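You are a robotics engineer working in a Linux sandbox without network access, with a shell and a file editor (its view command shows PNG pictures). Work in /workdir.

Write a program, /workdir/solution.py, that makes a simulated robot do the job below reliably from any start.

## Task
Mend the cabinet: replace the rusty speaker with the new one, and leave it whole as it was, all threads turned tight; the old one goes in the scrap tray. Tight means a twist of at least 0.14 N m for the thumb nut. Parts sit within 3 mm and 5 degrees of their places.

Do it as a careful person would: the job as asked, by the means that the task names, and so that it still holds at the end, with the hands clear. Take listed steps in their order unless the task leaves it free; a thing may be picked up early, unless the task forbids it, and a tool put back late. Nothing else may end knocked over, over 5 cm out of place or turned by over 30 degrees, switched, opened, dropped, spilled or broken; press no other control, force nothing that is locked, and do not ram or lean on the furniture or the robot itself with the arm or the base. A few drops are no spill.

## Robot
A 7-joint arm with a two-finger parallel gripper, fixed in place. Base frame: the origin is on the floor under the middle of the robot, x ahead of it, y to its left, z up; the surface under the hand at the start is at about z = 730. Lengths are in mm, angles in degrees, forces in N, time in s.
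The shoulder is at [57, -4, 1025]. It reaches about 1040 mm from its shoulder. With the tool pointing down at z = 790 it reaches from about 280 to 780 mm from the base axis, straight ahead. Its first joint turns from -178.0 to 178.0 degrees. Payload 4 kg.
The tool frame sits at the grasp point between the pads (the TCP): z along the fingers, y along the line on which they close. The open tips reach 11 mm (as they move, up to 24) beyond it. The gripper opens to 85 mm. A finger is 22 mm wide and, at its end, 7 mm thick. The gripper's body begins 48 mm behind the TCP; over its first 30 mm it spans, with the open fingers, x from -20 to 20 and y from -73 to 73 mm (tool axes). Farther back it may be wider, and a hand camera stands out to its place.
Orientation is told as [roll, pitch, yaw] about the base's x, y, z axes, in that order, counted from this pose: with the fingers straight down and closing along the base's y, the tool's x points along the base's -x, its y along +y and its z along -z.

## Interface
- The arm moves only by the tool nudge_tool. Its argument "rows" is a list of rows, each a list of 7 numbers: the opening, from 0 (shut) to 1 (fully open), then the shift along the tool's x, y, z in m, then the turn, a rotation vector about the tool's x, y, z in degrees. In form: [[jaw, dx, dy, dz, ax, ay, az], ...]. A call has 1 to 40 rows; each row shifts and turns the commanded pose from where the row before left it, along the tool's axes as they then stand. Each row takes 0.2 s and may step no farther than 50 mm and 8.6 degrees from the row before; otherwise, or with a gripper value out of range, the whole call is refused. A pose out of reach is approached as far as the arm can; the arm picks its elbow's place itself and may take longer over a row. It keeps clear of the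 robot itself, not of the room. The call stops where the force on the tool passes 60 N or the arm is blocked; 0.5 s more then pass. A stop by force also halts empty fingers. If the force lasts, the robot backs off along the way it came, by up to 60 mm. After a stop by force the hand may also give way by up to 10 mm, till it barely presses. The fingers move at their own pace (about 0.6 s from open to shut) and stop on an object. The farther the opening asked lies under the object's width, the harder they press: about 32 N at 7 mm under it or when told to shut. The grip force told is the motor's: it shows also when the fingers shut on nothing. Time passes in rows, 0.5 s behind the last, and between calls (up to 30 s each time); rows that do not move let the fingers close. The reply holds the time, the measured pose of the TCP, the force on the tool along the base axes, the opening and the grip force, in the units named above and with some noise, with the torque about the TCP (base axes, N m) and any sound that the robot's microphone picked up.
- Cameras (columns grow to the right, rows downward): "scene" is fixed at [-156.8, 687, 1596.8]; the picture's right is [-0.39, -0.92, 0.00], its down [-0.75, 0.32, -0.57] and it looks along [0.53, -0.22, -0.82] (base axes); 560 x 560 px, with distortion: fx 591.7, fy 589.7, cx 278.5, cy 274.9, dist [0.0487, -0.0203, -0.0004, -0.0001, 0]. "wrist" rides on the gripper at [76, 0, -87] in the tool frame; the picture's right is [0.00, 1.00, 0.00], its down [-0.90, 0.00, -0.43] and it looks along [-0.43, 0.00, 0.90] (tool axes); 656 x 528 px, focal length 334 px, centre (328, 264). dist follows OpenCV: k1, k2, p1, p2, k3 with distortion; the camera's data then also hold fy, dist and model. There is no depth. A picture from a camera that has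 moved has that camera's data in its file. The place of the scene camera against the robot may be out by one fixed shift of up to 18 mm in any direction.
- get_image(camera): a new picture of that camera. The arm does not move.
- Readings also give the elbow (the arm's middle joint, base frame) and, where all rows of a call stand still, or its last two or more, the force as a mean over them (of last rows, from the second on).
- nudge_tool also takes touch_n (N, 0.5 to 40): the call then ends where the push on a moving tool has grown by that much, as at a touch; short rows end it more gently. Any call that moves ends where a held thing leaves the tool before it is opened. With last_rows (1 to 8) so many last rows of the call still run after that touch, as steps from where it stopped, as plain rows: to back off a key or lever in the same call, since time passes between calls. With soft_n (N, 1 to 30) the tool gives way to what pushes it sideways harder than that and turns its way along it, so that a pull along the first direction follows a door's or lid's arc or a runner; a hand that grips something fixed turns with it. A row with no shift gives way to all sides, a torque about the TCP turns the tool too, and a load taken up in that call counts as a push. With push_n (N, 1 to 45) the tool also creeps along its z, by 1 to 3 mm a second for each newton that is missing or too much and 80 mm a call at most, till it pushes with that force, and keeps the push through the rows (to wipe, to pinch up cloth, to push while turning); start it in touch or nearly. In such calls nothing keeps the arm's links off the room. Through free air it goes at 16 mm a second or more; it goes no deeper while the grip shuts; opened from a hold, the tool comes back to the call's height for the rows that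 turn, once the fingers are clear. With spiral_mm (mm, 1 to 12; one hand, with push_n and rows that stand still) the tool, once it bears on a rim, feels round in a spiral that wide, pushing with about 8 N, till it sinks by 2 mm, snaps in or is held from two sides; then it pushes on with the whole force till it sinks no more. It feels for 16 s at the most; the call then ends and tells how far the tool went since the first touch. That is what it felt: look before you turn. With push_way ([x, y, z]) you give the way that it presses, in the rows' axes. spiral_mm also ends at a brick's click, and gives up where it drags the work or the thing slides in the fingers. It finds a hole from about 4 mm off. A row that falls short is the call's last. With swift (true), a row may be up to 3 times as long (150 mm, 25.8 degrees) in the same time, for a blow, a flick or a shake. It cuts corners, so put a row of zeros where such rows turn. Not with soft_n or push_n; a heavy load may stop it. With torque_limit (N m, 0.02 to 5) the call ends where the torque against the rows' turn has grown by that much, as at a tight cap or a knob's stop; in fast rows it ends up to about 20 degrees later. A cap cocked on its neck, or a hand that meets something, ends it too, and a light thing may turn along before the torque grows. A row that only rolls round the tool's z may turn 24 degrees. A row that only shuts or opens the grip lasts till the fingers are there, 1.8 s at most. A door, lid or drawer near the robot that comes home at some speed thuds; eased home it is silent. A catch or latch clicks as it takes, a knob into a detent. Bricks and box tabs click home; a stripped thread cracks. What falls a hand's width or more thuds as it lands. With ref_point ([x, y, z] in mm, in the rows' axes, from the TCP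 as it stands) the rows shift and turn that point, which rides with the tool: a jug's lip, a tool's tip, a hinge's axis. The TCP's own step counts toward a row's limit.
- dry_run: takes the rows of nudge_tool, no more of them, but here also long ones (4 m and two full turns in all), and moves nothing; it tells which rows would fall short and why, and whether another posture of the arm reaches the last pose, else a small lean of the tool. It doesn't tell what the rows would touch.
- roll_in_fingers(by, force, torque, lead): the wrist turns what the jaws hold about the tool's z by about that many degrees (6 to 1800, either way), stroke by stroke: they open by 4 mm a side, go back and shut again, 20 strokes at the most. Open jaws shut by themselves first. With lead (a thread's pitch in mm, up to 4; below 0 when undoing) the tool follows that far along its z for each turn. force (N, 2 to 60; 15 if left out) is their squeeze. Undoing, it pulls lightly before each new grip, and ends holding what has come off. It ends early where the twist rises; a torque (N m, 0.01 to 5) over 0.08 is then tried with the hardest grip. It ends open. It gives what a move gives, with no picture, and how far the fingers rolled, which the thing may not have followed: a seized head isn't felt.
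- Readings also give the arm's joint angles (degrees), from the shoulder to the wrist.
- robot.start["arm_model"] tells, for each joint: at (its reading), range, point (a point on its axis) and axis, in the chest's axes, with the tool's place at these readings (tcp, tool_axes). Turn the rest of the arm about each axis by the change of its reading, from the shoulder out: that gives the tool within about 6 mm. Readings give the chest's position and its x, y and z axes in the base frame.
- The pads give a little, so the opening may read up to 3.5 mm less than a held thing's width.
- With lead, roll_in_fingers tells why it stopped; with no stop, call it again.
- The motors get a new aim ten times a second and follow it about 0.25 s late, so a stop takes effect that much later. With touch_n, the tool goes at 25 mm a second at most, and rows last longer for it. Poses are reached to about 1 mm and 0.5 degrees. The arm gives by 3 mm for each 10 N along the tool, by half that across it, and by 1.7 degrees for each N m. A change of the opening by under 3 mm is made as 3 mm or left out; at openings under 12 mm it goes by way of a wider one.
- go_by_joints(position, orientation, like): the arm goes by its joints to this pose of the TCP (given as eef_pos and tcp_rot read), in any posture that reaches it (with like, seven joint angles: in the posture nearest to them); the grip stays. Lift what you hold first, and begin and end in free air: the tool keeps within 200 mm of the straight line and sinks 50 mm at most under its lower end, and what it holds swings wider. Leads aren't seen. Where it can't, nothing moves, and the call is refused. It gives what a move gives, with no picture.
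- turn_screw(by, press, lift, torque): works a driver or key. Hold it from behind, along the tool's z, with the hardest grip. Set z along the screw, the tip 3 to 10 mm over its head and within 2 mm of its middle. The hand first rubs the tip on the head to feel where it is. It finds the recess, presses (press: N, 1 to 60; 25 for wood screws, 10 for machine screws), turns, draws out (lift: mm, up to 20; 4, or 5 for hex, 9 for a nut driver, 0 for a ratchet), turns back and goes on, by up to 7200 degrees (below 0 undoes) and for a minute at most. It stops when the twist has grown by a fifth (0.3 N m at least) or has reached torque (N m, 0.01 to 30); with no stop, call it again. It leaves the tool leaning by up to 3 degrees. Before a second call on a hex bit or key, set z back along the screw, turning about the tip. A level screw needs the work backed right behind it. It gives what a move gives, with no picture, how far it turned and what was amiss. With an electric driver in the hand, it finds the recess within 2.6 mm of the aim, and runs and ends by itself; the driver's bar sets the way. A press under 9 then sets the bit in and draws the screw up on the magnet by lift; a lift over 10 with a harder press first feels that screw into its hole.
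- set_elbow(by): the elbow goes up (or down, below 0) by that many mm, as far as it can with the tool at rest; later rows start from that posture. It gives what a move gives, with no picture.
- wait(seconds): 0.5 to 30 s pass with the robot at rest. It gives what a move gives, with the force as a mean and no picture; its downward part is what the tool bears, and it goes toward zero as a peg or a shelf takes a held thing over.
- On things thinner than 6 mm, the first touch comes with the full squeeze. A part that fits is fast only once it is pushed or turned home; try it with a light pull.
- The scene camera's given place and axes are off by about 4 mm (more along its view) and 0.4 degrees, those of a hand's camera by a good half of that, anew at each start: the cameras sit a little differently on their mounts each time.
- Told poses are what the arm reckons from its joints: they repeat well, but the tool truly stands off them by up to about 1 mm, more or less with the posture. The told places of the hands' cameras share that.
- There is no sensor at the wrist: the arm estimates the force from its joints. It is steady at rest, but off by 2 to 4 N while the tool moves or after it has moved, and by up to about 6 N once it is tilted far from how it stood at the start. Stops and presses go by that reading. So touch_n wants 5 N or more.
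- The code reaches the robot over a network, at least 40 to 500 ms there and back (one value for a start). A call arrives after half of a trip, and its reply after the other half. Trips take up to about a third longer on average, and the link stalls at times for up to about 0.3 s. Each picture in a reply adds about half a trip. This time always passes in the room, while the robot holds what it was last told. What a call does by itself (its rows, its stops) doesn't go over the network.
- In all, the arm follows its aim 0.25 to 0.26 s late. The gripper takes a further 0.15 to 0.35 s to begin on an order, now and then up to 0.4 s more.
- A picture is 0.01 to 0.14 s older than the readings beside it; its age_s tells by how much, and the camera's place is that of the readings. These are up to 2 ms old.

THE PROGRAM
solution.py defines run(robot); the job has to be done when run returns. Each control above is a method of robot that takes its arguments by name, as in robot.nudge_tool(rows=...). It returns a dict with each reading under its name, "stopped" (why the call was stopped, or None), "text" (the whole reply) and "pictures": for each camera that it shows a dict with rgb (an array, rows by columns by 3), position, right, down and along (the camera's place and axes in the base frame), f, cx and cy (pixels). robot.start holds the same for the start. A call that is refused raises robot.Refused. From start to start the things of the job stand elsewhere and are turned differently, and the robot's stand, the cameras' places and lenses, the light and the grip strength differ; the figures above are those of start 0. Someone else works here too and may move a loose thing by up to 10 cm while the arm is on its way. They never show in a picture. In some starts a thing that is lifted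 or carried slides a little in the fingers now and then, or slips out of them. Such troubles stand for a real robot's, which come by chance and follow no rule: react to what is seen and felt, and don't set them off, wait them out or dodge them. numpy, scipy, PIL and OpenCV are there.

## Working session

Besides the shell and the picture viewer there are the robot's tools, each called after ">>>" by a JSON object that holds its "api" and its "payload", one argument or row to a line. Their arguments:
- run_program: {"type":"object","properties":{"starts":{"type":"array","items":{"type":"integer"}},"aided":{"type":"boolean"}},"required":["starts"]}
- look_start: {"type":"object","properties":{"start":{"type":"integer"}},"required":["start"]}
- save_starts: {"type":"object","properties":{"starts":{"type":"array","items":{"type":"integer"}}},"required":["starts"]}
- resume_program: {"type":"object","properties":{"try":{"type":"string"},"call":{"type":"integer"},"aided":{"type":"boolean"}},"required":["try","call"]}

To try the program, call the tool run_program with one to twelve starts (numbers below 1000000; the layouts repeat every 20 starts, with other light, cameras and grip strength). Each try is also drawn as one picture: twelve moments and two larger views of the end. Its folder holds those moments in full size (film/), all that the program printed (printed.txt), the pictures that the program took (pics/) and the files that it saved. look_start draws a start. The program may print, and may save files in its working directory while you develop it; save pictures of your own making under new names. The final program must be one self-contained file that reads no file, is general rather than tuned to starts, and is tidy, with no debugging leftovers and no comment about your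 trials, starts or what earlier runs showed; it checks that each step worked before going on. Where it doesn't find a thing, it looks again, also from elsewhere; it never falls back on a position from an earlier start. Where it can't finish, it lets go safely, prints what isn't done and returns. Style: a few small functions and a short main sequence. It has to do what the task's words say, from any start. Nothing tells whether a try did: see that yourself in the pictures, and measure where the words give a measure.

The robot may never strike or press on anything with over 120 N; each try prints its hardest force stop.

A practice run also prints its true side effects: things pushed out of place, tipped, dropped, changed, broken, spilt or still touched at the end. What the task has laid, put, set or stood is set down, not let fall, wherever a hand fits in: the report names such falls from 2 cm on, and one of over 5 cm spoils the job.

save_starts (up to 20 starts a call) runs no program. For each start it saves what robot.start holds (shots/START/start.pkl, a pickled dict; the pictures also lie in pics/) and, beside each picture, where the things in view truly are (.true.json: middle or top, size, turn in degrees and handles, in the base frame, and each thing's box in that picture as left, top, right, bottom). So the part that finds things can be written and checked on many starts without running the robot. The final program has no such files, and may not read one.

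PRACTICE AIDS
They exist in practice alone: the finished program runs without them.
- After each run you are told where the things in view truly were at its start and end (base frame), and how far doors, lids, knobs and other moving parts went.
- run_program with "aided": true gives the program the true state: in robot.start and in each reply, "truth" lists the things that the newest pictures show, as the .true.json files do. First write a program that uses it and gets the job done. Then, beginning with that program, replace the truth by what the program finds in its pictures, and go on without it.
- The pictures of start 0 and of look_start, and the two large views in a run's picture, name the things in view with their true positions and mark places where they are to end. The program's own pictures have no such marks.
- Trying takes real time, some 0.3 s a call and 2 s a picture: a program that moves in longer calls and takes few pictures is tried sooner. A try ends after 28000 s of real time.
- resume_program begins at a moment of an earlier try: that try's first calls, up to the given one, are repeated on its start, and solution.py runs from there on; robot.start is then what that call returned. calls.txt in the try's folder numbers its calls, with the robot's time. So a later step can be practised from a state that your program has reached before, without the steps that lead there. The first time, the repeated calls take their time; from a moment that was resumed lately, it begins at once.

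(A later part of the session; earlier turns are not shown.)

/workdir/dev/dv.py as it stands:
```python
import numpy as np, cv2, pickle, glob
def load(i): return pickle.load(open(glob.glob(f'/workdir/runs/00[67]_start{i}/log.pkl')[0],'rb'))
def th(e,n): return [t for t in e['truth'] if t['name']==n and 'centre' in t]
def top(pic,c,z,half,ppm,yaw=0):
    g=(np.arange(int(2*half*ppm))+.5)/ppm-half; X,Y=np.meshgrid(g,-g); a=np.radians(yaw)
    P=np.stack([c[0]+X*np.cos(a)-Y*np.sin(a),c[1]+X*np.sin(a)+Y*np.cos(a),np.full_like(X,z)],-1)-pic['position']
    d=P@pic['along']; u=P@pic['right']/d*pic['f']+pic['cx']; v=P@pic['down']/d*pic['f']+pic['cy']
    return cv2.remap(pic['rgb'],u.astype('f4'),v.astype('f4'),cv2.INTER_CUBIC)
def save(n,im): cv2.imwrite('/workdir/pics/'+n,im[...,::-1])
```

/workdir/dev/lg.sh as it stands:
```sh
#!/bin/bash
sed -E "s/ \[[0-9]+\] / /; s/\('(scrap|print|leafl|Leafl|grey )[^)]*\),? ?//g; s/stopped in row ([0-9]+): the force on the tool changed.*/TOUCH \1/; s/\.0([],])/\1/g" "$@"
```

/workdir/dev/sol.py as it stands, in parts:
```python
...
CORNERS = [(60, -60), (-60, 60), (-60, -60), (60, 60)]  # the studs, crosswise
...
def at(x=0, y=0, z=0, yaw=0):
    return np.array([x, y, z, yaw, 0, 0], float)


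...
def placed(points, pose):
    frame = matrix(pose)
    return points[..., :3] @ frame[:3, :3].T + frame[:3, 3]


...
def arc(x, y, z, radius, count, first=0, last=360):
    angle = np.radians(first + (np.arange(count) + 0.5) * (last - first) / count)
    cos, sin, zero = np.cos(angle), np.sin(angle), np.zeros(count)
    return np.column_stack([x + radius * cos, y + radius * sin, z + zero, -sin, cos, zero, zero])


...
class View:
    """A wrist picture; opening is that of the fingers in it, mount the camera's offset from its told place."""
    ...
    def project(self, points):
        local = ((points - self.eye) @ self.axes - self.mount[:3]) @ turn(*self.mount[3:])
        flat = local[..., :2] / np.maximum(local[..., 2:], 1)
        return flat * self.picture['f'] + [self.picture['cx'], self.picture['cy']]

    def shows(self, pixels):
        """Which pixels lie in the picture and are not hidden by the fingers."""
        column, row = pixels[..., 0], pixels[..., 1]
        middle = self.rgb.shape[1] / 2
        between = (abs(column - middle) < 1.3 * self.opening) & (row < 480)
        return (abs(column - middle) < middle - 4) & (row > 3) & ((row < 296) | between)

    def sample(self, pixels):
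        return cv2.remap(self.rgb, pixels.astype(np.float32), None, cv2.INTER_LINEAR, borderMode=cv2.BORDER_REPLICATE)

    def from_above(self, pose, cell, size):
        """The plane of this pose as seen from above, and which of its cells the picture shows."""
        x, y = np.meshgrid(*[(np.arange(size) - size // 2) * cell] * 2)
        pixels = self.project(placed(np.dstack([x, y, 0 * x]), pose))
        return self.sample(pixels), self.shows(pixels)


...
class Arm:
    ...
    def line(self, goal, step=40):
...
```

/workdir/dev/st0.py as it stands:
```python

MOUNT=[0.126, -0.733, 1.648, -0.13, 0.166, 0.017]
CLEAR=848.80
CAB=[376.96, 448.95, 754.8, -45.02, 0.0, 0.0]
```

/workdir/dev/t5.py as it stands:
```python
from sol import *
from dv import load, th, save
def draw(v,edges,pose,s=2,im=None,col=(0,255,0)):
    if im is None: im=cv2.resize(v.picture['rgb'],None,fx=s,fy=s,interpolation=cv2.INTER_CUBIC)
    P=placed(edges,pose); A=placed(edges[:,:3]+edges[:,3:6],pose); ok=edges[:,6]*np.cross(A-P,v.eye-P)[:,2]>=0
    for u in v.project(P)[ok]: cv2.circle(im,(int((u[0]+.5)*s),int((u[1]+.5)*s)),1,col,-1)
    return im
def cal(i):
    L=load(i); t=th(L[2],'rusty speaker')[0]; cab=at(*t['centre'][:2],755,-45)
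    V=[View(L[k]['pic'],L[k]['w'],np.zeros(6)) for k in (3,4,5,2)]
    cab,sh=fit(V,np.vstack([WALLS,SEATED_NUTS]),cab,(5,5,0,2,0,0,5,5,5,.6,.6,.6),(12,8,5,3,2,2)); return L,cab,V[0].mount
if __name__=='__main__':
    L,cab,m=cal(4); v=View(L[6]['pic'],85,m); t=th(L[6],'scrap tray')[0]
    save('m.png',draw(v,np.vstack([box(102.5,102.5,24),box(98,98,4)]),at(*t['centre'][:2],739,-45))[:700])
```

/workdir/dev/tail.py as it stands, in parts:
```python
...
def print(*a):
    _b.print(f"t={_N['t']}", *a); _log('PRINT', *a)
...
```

>>> {"api": "resume_program", "payload": {
  "try": "013_start0",
  "call": 107,
  "aided": true
}}

```text
start 0: the program crashed; ended at 647 s after 242 calls; force stops 0; side effects: none; picture: runs/015_start0/film.png
truly, at the start (base frame, mm): new speaker middle [122.0, 547.0, 768.0], turned 49.0 degrees; thumb nut middle [293.0, 448.0, 768.0], turned -45.0 degrees; thumb nut middle [378.0, 533.0, 768.0], turned -45.0 degrees; thumb nut middle [378.0, 363.0, 768.0], turned -45.0 degrees; thumb nut middle [462.0, 448.0, 768.0], turned -45.0 degrees; rusty speaker middle [378.0, 448.0, 784.0], turned -45.0 degrees; scrap tray top [556.0, 263.0, 743.0], turned 135.0 degrees; scrap tray middle [556.0, 263.0, 751.0], turned -45.0 degrees
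truly, at the end (base frame, mm): new speaker middle [122.0, 547.0, 768.0], turned 49.0 degrees; thumb nut middle [292.0, 448.0, 768.0], turned -45.0 degrees; thumb nut middle [554.0, 261.0, 752.0], turned 154.0 degrees; thumb nut middle [295.0, 316.0, 748.0], turned -53.0 degrees; thumb nut middle [462.0, 448.0, 768.0], turned -45.0 degrees; rusty speaker middle [377.0, 448.0, 784.0], turned -45.0 degrees; scrap tray top [555.0, 263.0, 743.0], turned 135.0 degrees; yellow power plug middle [807.0, 102.0, 736.0], turned 138.0 degrees; white power plug middle [811.0, 154.0, 736.0], turned 135.0 degrees; black power plug middle [859.0, 160.0, 736.0], turned 135.0 degrees; red patch plug middle [860.0, 221.0, 737.0], turned 141.0 degrees; red patch lead middle [943.0, 137.0, 733.0]; red patch plug middle [1027.0, 54.0, 737.0], turned 139.0 degrees; scrap tray middle [555.0, 263.0, 751.0], turned -45.0 degrees
t=305.3 Trying again: the thumb nut did not come to rest at its place.
t=501.6 Trying again: the fingers did not get round the thumb nut.
t=537.6 Trying again: the fingers did not get round the thumb nut.
t=573.4 Trying again: the fingers did not get round the thumb nut.
t=610.5 Trying again: the fingers did not get round the thumb nut.
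Traceback (most recent call last):
  File "solution.py", line 913, in run
    attempt(arm, remove_nut, cabinet, corner, loose, at(555, 263, 742.8))
    ~~~~~~~^^^^^^^^^^^^^^^^^^^^^^^^^^^^^^^^^^^^^^^^^^^^^^^^^^^^^^^^^^^^^^
  File "solution.py", line 892, in attempt
    return _attempt(arm, step, *things)
  File "solution.py", line 486, in attempt
    return step(arm, *things)
  File "solution.py", line 729, in remove_nut
    parked_nut(arm, cabinet, corner, loose, spot)
    ~~~~~~~~~~^^^^^^^^^^^^^^^^^^^^^^^^^^^^^^^^^^^
  File "solution.py", line 658, in parked_nut
    retrieve(arm, cabinet, corner, loose, spot)
    ~~~~~~~~^^^^^^^^^^^^^^^^^^^^^^^^^^^^^^^^^^^
  File "solution.py", line 641, in retrieve
    take(arm, NUT, nut, hand)
    ~~~~^^^^^^^^^^^^^^^^^^^^^
  File "solution.py", line 439, in take
    raise Trouble(f'the fingers did not get round the {thing.name}')
<run_path>.Trouble: the fingers did not get round the thumb nut
```

```bash
cd /workdir; dev/lg.sh runs/015_start0/dbg.txt | grep -vE "stray_nut/travel|stray_nut n=|settle" | sed -E "s/remove_nut\/parked_nut\/retrieve\///; s/\('(new s|rusty|speak|yello|white|black|red p)[^)]*\),? ?//g; s/\('thumb', \[(292|295|462), [^)]*\),? ?//g" | awk '/PIC/{if(last==$NF)next; last=$NF} {print}' | cut -c1-200 | head -90
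```

```text
STEP remove_nut after call 0
#4 PIC1 stray_nut/look [('thumb', [347, 553, 766], -58, 90), ]
   glint [342.  551.  764.8   0.    0.    0. ]
   body [346.55 553.84 766.5 ] [-0.85 -0.53 -0.04] 0.42305945614036394 1.4s
   grasp [ 346.55  553.84  755.12 -148.      0.      0.  ] -0.04427211519243538 [348.96 550.65 783.74 -53.     0.     0.  ] room 2.0410946056386194
#17 t=286.8 take n=1 p=[341.7, 551, 849.8] r=[0.3, 0, -1.8] F=[0.4, -3.4, 1] Mz=-0.08 w=34.6 g=0.1 j=[40, 66, -63, 61, 55, 80, 86]
#18 t=289.0 take/travel n=8 p=[349.8, 551, 848.6] r=[0.1, -0.4, -53.1] F=[0.1, -2.5, 1.2] Mz=-0.26 w=34.6 g=0.0 j=[42, 63, -54, 59, 48, 78, 39]
#19 t=289.8 take/travel n=1 p=[348.8, 550.8, 815.3] r=[-0.1, 0, -53] F=[1.6, -0.1, 1.2] Mz=-0.13 w=34.6 g=0.1 j=[42, 65, -53, 61, 48, 74, 38]
#20 t=291.9 take/lower n=8 p=[348.9, 550.3, 783.3] r=[-0.2, 0, -53] F=[2.2, -0.8, 1.9] Mz=-0.21 w=34.6 g=0.1 j=[42, 68, -52, 63, 50, 71, 37]
#21 t=292.7 take/lower n=1 p=[348.8, 550.4, 783.3] r=[-0.2, 0, -53] F=[2.2, -0.9, 1.9] Mz=-0.21 w=34.6 g=0.0 j=[42, 68, -52, 63, 50, 71, 37]
#23 t=294.6 take n=1 p=[348.9, 550.4, 783.6] r=[-0.2, 0, -53] F=[2.1, -1, 2.3] Mz=-0.27 w=19.1 g=31.6 j=[42, 68, -52, 63, 50, 71, 37]
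#24 t=296.6 take/lift n=7 p=[349.5, 550.6, 802.8] r=[-0.1, 0, -53] F=[0.7, -0.9, 1] Mz=-0.27 w=18.7 g=31.6 j=[42, 66, -53, 62, 50, 73, 38]
#25 t=297.6 set_down/carry/travel n=2 p=[348.1, 550.6, 851.8] r=[-0.2, 0, -53] F=[1.1, -1, 0.7] Mz=-0.31 w=18.7 g=31.9 j=[42, 62, -54, 59, 47, 78, 40]
#26 t=300.0 set_down/carry/travel n=9 p=[558.8, 262.9, 851.9] r=[0, -0.2, -10.8] F=[0.6, -1.1, 1] Mz=-0.01 w=18.7 g=31.4 j=[-1, 62, -66, 76, 56, 77, 105]
#27 t=300.7 set_down/carry/travel n=1 p=[559.3, 262, 851.7] r=[-0.1, -0.3, -10.9] F=[1.2, -1.9, 1.3] Mz=-0.02 w=18.7 g=31.9 j=[-1, 62, -66, 76, 56, 77, 105]
#28 t=305.3 set_down/lower n=19 p=[559.2, 261.7, 781.6] r=[-0.2, -0.2, -10.5] F=[1.5, -0.8, 2.9] Mz=-0.06 w=18.7 g=31.7 j=[-1, 67, -63, 79, 61, 70, 102] TOUCH 19
PRINT Trying again: the thumb nut did not come to rest at its place.
#29 t=306.3 let_go/carry/travel n=2 p=[558.3, 261.5, 851.2] r=[-0.1, -0.2, -10.5] F=[0.9, -0.6, 1.1] Mz=-0.21 w=18.7 g=32.2 j=[-1, 62, -65, 76, 56, 76, 105]
#30 t=308.6 let_go/carry/travel n=9 p=[350.2, 550.8, 850.6] r=[0, 0.1, -53] F=[2.4, -2.8, 0.5] Mz=-0.09 w=18.7 g=31.7 j=[42, 63, -54, 59, 48, 78, 39]
#31 t=309.6 let_go/carry/travel n=1 p=[349.2, 550.8, 851.3] r=[-0.5, 0, -52.9] F=[2.5, -1.4, -0.3] Mz=-0.22 w=18.7 g=31.6 j=[42, 63, -54, 59, 47, 78, 40]
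#32 t=313.1 let_go/lower n=15 p=[349.2, 550.3, 793.6] r=[-0.5, 0, -52.8] F=[2, -2, 1.2] Mz=-0.04 w=18.7 g=31.1 j=[42, 67, -52, 62, 49, 72, 38]
#33 t=315.1 let_go/lower n=21 p=[349.3, 550.5, 793.3] r=[-0.5, 0, -52.9] F=[1.2, -1.5, 1.3] Mz=-0.13 w=18.7 g=31.8 j=[42, 67, -52, 62, 49, 72, 38] TOUCH 7
#34 t=316.2 let_go/release n=1 p=[349.3, 550.5, 793.2] r=[-0.5, 0, -52.9] F=[1.4, -1.3, 1] Mz=-0.12 w=30.2 g=0.0 j=[42, 67, -52, 62, 49, 72, 38]
#35 t=317.6 let_go/release n=4 p=[348.1, 550.5, 849] r=[-0.4, 0, -52.8] F=[2.1, -0.8, 1.6] Mz=-0.08 w=30.2 g=0.1 j=[42, 62, -53, 59, 46, 77, 40]
   glint [342.82 551.85 764.8    0.     0.     0.  ]
   body [346.27 554.48 765.85] [-0.79 -0.61 -0.05] 0.40670812654195504 0.9s
   grasp [ 346.27  554.48  754.42 -142.      0.      0.  ] -0.05237735437777369 [349.   551.55 783.03 -47.     0.     0.  ] room 3.8357686862215417
#52 t=341.4 take n=1 p=[343, 552, 849.7] r=[0.3, 0, -1.8] F=[1.3, -0.4, -0.6] Mz=-0.19 w=33.5 g=0.0 j=[40, 66, -64, 60, 56, 81, 86]
#53 t=343.3 take/travel n=7 p=[348.9, 551.7, 849.2] r=[0, 0, -47.3] F=[2.1, -1.5, 0.6] Mz=-0.26 w=33.5 g=0.1 j=[42, 64, -56, 59, 50, 79, 44]
#54 t=344.1 take/travel n=1 p=[349.8, 552.1, 813.7] r=[0, -0.1, -47.1] F=[0.7, -1.2, 1.8] Mz=-0.15 w=33.5 g=0.1 j=[42, 66, -55, 61, 51, 75, 43]
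#55 t=346.3 take/lower n=8 p=[348.8, 551.7, 782.2] r=[-0.1, 0, -47.1] F=[-0.4, -2.2, 2.3] Mz=-0.05 w=33.5 g=0.0 j=[42, 68, -54, 62, 52, 72, 42]
#56 t=347.0 take/lower n=1 p=[349.1, 551.9, 782.8] r=[0, 0, -47.1] F=[-0.4, -2.3, 2.3] Mz=-0.05 w=33.5 g=0.1 j=[42, 68, -54, 62, 52, 72, 42]
#62 t=352.1 take n=1 p=[349.2, 551.5, 782.7] r=[0, 0, -47.1] F=[1.6, -0.3, 1.7] Mz=-0.24 w=18.7 g=31.7 j=[42, 68, -54, 62, 52, 72, 42]
#63 t=354.0 take/lift n=7 p=[349, 551.4, 801.9] r=[0, 0, -47.1] F=[0.6, -0.8, -2.3] Mz=0.0 w=18.7 g=32.0 j=[41, 67, -55, 62, 52, 74, 43]
#64 t=355.0 set_down/carry/travel n=2 p=[348.3, 551.2, 851.4] r=[0, 0, -47.1] F=[1, 0.6, 0.6] Mz=-0.13 w=18.7 g=31.9 j=[42, 63, -56, 59, 49, 79, 44]
#65 t=357.6 set_down/carry/travel n=9 p=[559.3, 262.4, 852] r=[0, 0, -10.8] F=[1.3, -0.4, -0.1] Mz=-0.19 w=18.7 g=31.5 j=[-1, 62, -67, 75, 57, 78, 105]
#66 t=358.4 set_down/carry/travel n=1 p=[560, 262.6, 851] r=[-0.1, 0, -10.5] F=[1.1, -1.1, 1.5] Mz=-0.2 w=18.7 g=31.3 j=[-1, 63, -67, 75, 57, 78, 105]
#67 t=362.7 set_down/lower n=19 p=[559.6, 262.3, 777.2] r=[-0.1, 0, -10.5] F=[1, -1.4, 3.2] Mz=-0.11 w=18.7 g=32.0 j=[-1, 68, -63, 78, 62, 71, 102]
#68 t=365.9 set_down/lower n=13 p=[560.1, 263, 770.7] r=[-0.1, 0, -10.5] F=[-0.7, -1.6, 3] Mz=-0.11 w=18.7 g=32.0 j=[0, 69, -63, 78, 62, 70, 102] TOUCH 13
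#69 t=367.1 set_down/release n=1 p=[559.9, 262.8, 770.8] r=[-0.1, 0, -10.8] F=[0.6, -1.2, 2.2] Mz=-0.26 w=29.5 g=0.1 j=[0, 69, -63, 78, 62, 70, 102]
#70 t=368.9 set_down/release n=6 p=[559.5, 262.3, 849.1] r=[-0.1, -0.1, -10.8] F=[0.5, -0.4, -0.3] Mz=-0.22 w=29.5 g=0.0 j=[-1, 62, -66, 75, 56, 77, 105]
   glint [555.96 263.59 764.8    0.     0.     0.  ]
   body [554.79 263.99 754.34] [-0.18 -0.98  0.  ] 0.3750535783629153 1.2s
#87 t=394.8 tumble/take n=1 p=[556.1, 263.5, 849.8] r=[0.2, 0, -34.5] F=[2.6, -0.4, 1.7] Mz=-0.2 w=34.6 g=0.0 j=[0, 61, -64, 76, 54, 75, 82]
#88 t=402.4 tumble/take/travel n=35 p=[552, 249.5, 848.7] r=[-0.4, -30.1, 79.6] F=[0.9, 0, 1.1] Mz=-0.1 w=34.6 g=0.0 j=[-6, 43, -28, 99, -17, 30, -100]
#89 t=403.5 tumble/take/travel n=2 p=[551.7, 249.8, 801.1] r=[-0.1, -30, 79.8] F=[0.9, 0.6, 1.1] Mz=0.03 w=34.6 g=0.1 j=[-6, 48, -28, 100, -17, 24, -96]
#90 t=405.7 tumble/take/lower n=8 p=[552.2, 249.5, 770.7] r=[-0.1, -30, 79.7] F=[1.2, 0.4, 2] Mz=0.0 w=34.6 g=0.0 j=[-6, 52, -28, 100, -17, 21, -95]
#91 t=406.4 tumble/take/lower n=1 p=[552.4, 249.4, 771.2] r=[-0.2, -30, 79.8] F=[1.2, 0.4, 2.1] Mz=-0.01 w=34.6 g=0.1 j=[-6, 52, -28, 100, -17, 21, -95]
#94 t=409.1 tumble/take n=1 p=[551.7, 249.9, 771.2] r=[0.2, -30.1, 79.6] F=[2.2, -0.8, 1.8] Mz=0.02 w=21.2 g=32.0 j=[-6, 52, -28, 100, -17, 21, -95]
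#95 t=411.1 tumble/take/lift n=7 p=[552.6, 249.7, 790.9] r=[0.2, -30.1, 79.6] F=[0.5, 0.3, 2.3] Mz=-0.01 w=21.2 g=32.0 j=[-6, 50, -28, 100, -18, 24, -96]
#96 t=416.9 tumble n=26 p=[550.8, 243.4, 790.3] r=[-0.5, 59.9, -100.7] F=[0.9, 0.5, 1.2] Mz=0.08 w=21.2 g=32.3 j=[-43, 95, -79, 104, 62, 26, 42]
#97 t=418.3 tumble/lower n=4 p=[550.2, 243.7, 775.1] r=[-0.9, 59.9, -101.1] F=[0.3, 2.2, 3.7] Mz=0.28 w=21.2 g=32.1 j=[-43, 97, -78, 104, 62, 26, 43]
#98 t=421.6 tumble/lower n=16 p=[550.6, 243.8, 767.2] r=[0.1, 59.8, -100.2] F=[1.1, -0.1, 3.4] Mz=-0.2 w=21.2 g=31.5 j=[-43, 97, -77, 104, 63, 25, 44] TOUCH 14
#99 t=422.7 tumble/release n=1 p=[550.5, 243.8, 767.2] r=[0.1, 59.8, -100.2] F=[1.1, 0, 2.8] Mz=-0.19 w=32.4 g=0.1 j=[-43, 97, -77, 104, 63, 25, 44]
#100 t=424.5 tumble/release n=6 p=[549.8, 243.2, 848.9] r=[0.1, 59.8, -100.2] F=[2.5, 0.4, 1.9] Mz=0.22 w=32.4 g=0.0 j=[-43, 88, -82, 106, 57, 27, 39]
   glint [554.99 263.29 764.8    0.     0.     0.  ]
   body [552.85 262.15 761.49] [-0.    0.03 -1.  ] 0.1838695944079596 1.2s
   glint [316.99 309.29 764.8    0.     0.     0.  ]
   body [292.62 315.86 749.96] [ 0.03  1.   -0.02] 0.1863236596815005 1.0s
   glint [798.99 115.29 764.8    0.     0.     0.  ]
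   body [808.9  101.66 735.29] [-0.45  0.66 -0.61] 0.36889372341064747 1.1s
   grasp [ 808.9   101.66  721.09 -235.7     0.      0.  ] -0.6059773415745652 [ 808.9   101.66  748.17 -235.7     0.      0.  ] room 415.71633631464135
#147 t=495.1 take n=1 p=[790.3, 113.8, 849.4] r=[5.2, -2.9, -52] F=[1.2, -0.5, 2.3] Mz=-0.1 w=34.6 g=0.1 j=[1, 74, -54, 23, 52, 86, 109]
#148 t=498.1 take/travel n=26 p=[795.5, 108.3, 848.4] r=[2.7, 2.8, -129.6] F=[1.4, -0.8, 2.2] Mz=-0.06 w=34.6 g=0.0 j=[8, 80, -50, 2, 50, 95, 40] out of reach, approached as far as the arm can: row 12
#149 t=499.9 take/travel n=5 p=[803.1, 111.2, 778.6] r=[1.8, 3.3, -161.3] F=[0.8, -2.2, 1.4] Mz=0.04 w=34.6 g=0.1 j=[9, 86, -47, 1, 48, 90, 9]
#150 t=501.6 take/lower n=8 p=[803.1, 110.6, 764] r=[1.4, 3.4, -172.9] F=[0.6, -1.3, 2.7] Mz=-0.27 w=34.6 g=0.0 j=[8, 86, -46, 4, 48, 88, -4] out of reach, approached as far as the arm can: row 6 (row
PRINT Trying again: the fingers did not get round the thumb nut.
#151 t=503.0 let_go/release n=6 p=[801, 109.9, 813] r=[1.3, 3.8, -172.8] F=[1.9, -2.7, 0.1] Mz=-0.05 w=34.6 g=0.0 j=[9, 83, -46, 1, 47, 93, -2] out of reach, approached as far as the arm can: row 4 (r
   glint [810.9  101.66 764.8    0.     0.     0.  ]
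   body [808.57 101.55 735.24] [-0.55  0.54 -0.64] 0.3660636412008988 1.3s
   grasp [ 808.57  101.55  721.18 -224.54    0.      0.  ] -0.6402320392985316 [ 808.57  101.55  748.16 -224.54    0.      0.  ] room 419.6216338873295
#169 t=530.0 take n=1 p=[799, 99.9, 847.7] r=[6.9, -4.1, -53.2] F=[2.5, 0.8, 1.6] Mz=-0.17 w=33.8 g=0.1 j=[-1, 73, -51, 26, 50, 82, 108]
#170 t=533.1 take/travel n=24 p=[801.8, 101.5, 848] r=[3.2, 3.6, -131.5] F=[3.4, 0.2, 1.4] Mz=-0.01 w=33.8 g=0.0 j=[7, 79, -47, 3, 47, 94, 39] out of reach, approached as far as the arm can: row 12 (r
#171 t=534.5 take/travel n=4 p=[807.2, 101.4, 778] r=[2.2, 3.6, -159.3] F=[1.4, -1.8, 2.6] Mz=-0.29 w=33.8 g=0.0 j=[8, 86, -46, 1, 47, 90, 12]
#172 t=536.5 take/lower n=8 p=[807.2, 101.4, 755.9] r=[1.7, 3.8, -173.8] F=[0.8, -1.5, 2.3] Mz=-0.02 w=33.8 g=0.2 j=[8, 87, -45, 2, 46, 88, -3] out of reach, approached as far as the arm can: row 7 (r
#173 t=537.6 take/lower n=3 p=[805.2, 100.3, 754] r=[1.2, 3.7, 175.7] F=[2.1, 0, 1.9] Mz=-0.03 w=34.6 g=0.0 j=[8, 87, -44, 2, 46, 88, -14] out of reach, approached as far as the arm can: row 3 (row 3:
PRINT Trying again: the fingers did not get round the thumb nut.
#174 t=540.6 let_go/release n=7 p=[799.1, 103.1, 831.1] r=[1.3, 4.2, 175.8] F=[0.2, -0.3, 1.9] Mz=-0.17 w=33.8 g=0.0 j=[8, 81, -30, 2, 32, 94, -13] out of reach, approached as far as the arm can: row 
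   glint [810.57 101.55 764.8    0.     0.     0.  ]
   body [807.82 100.71 738.56] [-0.53  0.51  0.68] 0.3334572817288059 1.0s
   grasp [ 807.82  100.71  727.83 -223.59    0.      0.  ] 0.6798664366897491 [ 807.82  100.71  758.45 -223.59    0.      0.  ] room 419.28765240793643
#192 t=564.6 take n=1 p=[798.9, 99.7, 848.5] r=[6.8, -4.2, -52.6] F=[0.9, -2.6, 0.5] Mz=0.04 w=34.6 g=0.2 j=[0, 72, -42, 26, 41, 80, 110]
#193 t=567.6 take/travel n=24 p=[800.9, 100.1, 849.1] r=[2.6, 3.8, -134.3] F=[1.9, -0.5, 1.7] Mz=0.03 w=34.6 g=0.0 j=[7, 79, -33, 2, 32, 94, 37] out of reach, approached as far as the arm can: row 12 
#194 t=569.0 take/travel n=4 p=[806.2, 100.7, 789.2] r=[2.3, 3.8, -161.1] F=[1.2, -0.2, 0.8] Mz=-0.05 w=34.6 g=0.2 j=[7, 82, -24, 6, 25, 88, 9]
#195 t=571.7 take/lower n=8 p=[805.9, 100.4, 762.3] r=[1.6, 3.7, -177.3] F=[2.1, -0.6, 3.2] Mz=-0.19 w=34.6 g=0.1 j=[8, 86, -11, 1, 12, 89, -6] out of reach, approached as far as the arm can: row 8 (r
#196 t=573.4 take/lower n=2 p=[803.5, 99.8, 761.6] r=[1.1, 3.5, 171.8] F=[1.6, 0.7, 2] Mz=-0.15 w=34.6 g=0.0 j=[8, 86, -6, 2, 8, 89, -17] out of reach, approached as far as the arm can: row 2 (row 2: 
PRINT Trying again: the fingers did not get round the thumb nut.
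#197 t=576.3 let_go/release n=6 p=[799.1, 101, 827.6] r=[0.8, 3.9, 171.8] F=[2, -0.6, 1.1] Mz=-0.23 w=34.6 g=0.0 j=[9, 81, 8, 1, -7, 95, -16] out of reach, approached as far as the arm can: row 5 (row
   glint [809.82 102.71 764.8    0.     0.     0.  ]
   body [808.06 100.74 738.74] [-0.52  0.49  0.7 ] 0.33308163632944987 1.0s
```

```bash
cd /workdir/dev; cat >> dv.py <<'EOF'
import json, re, os
def pics(run):
    """the wrist pictures that the program asked for, in order, as picture dicts"""
    out=[]
    for f in sorted(glob.glob(f'/workdir/runs/{run}/pics/*_wrist.json')):
        j=json.load(open(f)); j['rgb']=cv2.imread(f[:-4]+'png')[...,::-1].copy(); j['file']=os.path.basename(f); out.append(j)
    return out
EOF
python3 - <<'EOF'
from dv import *
P=pics('015_start0'); print(len(P),[p['file'][:3] for p in P]); print({k:v for k,v in P[5].items() if k!='rgb'})
EOF
grep -c PIC ../runs/015_start0/dbg.txt; grep -E "PIC|body" ../runs/015_start0/dbg.txt | cut -c1-60 | sed -n 17,38p
```

```text
50 ['145', '148', '152', '155', '158', '183', '187', '190', '193', '196', '221', '224', '228', '231', '234', '254', '257', '260', '263', '266', '270', '273', '276', '279', '282', '285', '289', '292', '295', '298', '309', '312', '315', '318', '321', '333', '336', '339', '342', '346', '357', '360', '363', '367', '370', '381', '385', '388', '391', '394']
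{'position': [375.3, 600.0, 1041.2], 'right': [0.8463, -0.5327, -0.0015], 'down': [-0.4797, -0.7633, 0.4326], 'along': [-0.2317, -0.3654, -0.9016], 'f': 334.4, 'cx': 328.0, 'cy': 264.0, 'age_s': 0.035, 'file': '183_wrist.json'}
50
#86 PIC15 remove_nut/parked_nut/retrieve/stray_nut/look [('n
   body [554.79 263.99 754.34] [-0.18 -0.98  0.  ] 0.3750535
#104 PIC16 remove_nut/parked_nut/retrieve/stray_nut/look [('
#107 PIC17 remove_nut/parked_nut/retrieve/stray_nut/look [('
#110 PIC18 remove_nut/parked_nut/retrieve/stray_nut/look [('
#113 PIC19 remove_nut/parked_nut/retrieve/stray_nut/look [('
#116 PIC20 remove_nut/parked_nut/retrieve/stray_nut/look [('
   body [552.85 262.15 761.49] [-0.    0.03 -1.  ] 0.1838695
#119 PIC21 remove_nut/parked_nut/retrieve/stray_nut/look [('
#122 PIC22 remove_nut/parked_nut/retrieve/stray_nut/look [('
#125 PIC23 remove_nut/parked_nut/retrieve/stray_nut/look [('
#128 PIC24 remove_nut/parked_nut/retrieve/stray_nut/look [('
#131 PIC25 remove_nut/parked_nut/retrieve/stray_nut/look [('
   body [292.62 315.86 749.96] [ 0.03  1.   -0.02] 0.1863236
#134 PIC26 remove_nut/parked_nut/retrieve/stray_nut/look [('
#137 PIC27 remove_nut/parked_nut/retrieve/stray_nut/look [('
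#140 PIC28 remove_nut/parked_nut/retrieve/stray_nut/look [('
#143 PIC29 remove_nut/parked_nut/retrieve/stray_nut/look [('
#146 PIC30 remove_nut/parked_nut/retrieve/stray_nut/look [('
   body [808.9  101.66 735.29] [-0.45  0.66 -0.61] 0.3688937
#156 PIC31 remove_nut/parked_nut/retrieve/stray_nut/look [('
#159 PIC32 remove_nut/parked_nut/retrieve/stray_nut/look [('
```

```bash
cd /workdir/dev; cat > t12.py <<'EOF'
from sol import *
from dv import *
from st0 import *
P=pics('015_start0'); T=[]
for first,p in ((16,(554,261,752)),(21,(295,316,748))):
    for e in P[first:first+4]:
        v=View(e,85,np.array(MOUNT)); u=v.project(np.array(p,float))
        T.append(cv2.resize(cv2.getRectSubPix(e['rgb'],(80,80),tuple(map(float,u))),None,fx=4,fy=4,interpolation=cv2.INTER_CUBIC))
        print(v.sample(v.project(np.array(p,float)+[6,0,9.4])[None,None]).round(),end=' ')
save('m.png',np.vstack([np.hstack(T[i:i+4]) for i in (0,4)]))
EOF
python3 t12.py
```

```text
[[[220. 180.  73.]]] [[[235. 243. 218.]]] [[[205. 167.  71.]]] [[[247. 254. 226.]]] [[[214. 180.  79.]]] [[[218. 220. 143.]]] [[[219. 195.  98.]]] [[[224. 230. 178.]]] 
```

View /workdir/pics/m.png

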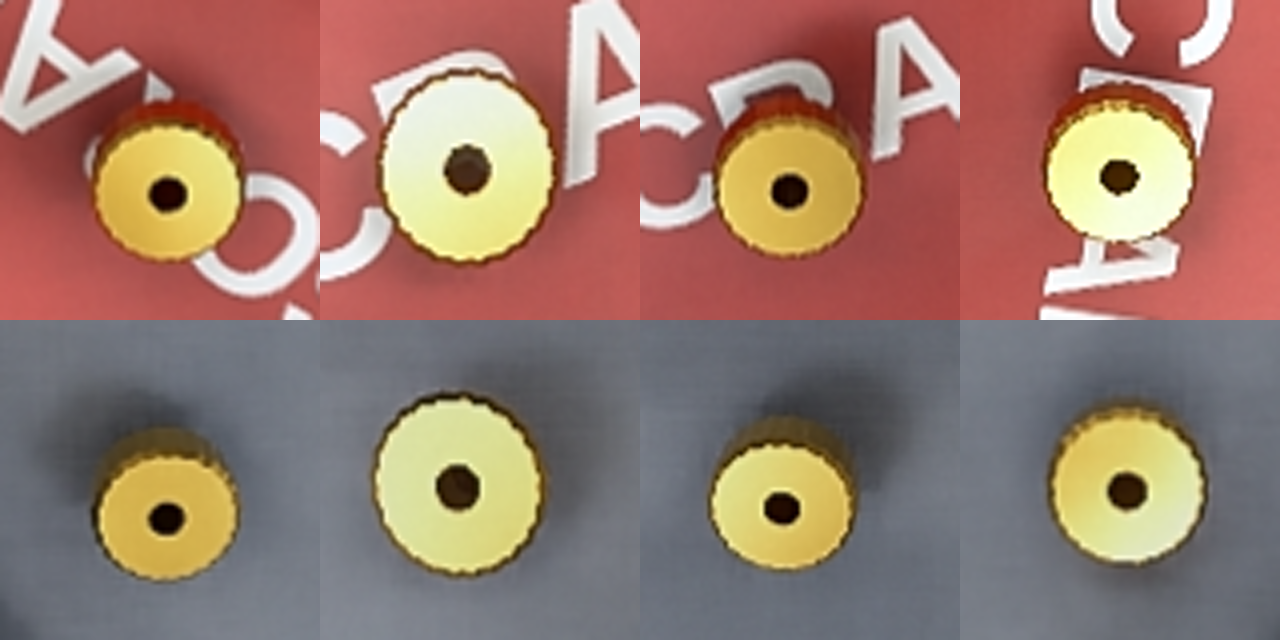

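```bash
cd /workdir/dev; cat > t13.py <<'EOF'
from sol import *
from dv import *
from t5 import cal
A=np.zeros((2,300,400))
def add(k,c):
    c=c.reshape(-1,3)+1; c=c[c[:,1]>110]; x=((c[:,1]/c[:,0]-0.5)*500).astype(int); y=((1.25-c[:,2]/c[:,1])*250).astype(int); ok=(x>=0)&(x<400)&(y>=0)&(y<300); np.add.at(A[k],(y[ok],x[ok]),1)
for i in range(20):
    L,cab,m=cal(i)
    for e in L[1:6]:
        v=View(e['pic'],e['w'],m)
        p=v.project(placed(np.vstack([arc(x,y,22.8,r,30) for x,y in CORNERS for r in (4.5,6,8)]),cab)); add(0,v.sample(p[None])[0][v.shows(p)])
        top,sh=v.from_above(cab+at(z=15),2,300); g=(np.dstack(np.meshgrid(*[np.arange(300)]*2))-150)*2
        ok=sh&(np.hypot(abs(g[...,0])-60,abs(g[...,1])-60)>24)&(g[...,1]<135)&(g[...,1]>-230); add(1,top[ok])
im=np.dstack([np.log1p(A[0])*90,np.log1p(A[1])*45,0*A[0]]).clip(0,255).astype('u1'); im=cv2.resize(im,None,fx=2,fy=2,interpolation=0)
for g in np.arange(.6,1.3,.1): x=int((g-.5)*1000); cv2.line(im,(x,0),(x,599),(60,60,120)); cv2.putText(im,f'{g:.1f}',(x,595),0,.4,(255,255,255))
for b in np.arange(.2,1.3,.1): y=int((1.25-b)*500); cv2.line(im,(0,y),(799,y),(60,60,120)); cv2.putText(im,f'{b:.1f}',(0,y),0,.4,(255,255,255))
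save('m.png',im)
EOF
python3 t13.py
```

```text
(no output)
```

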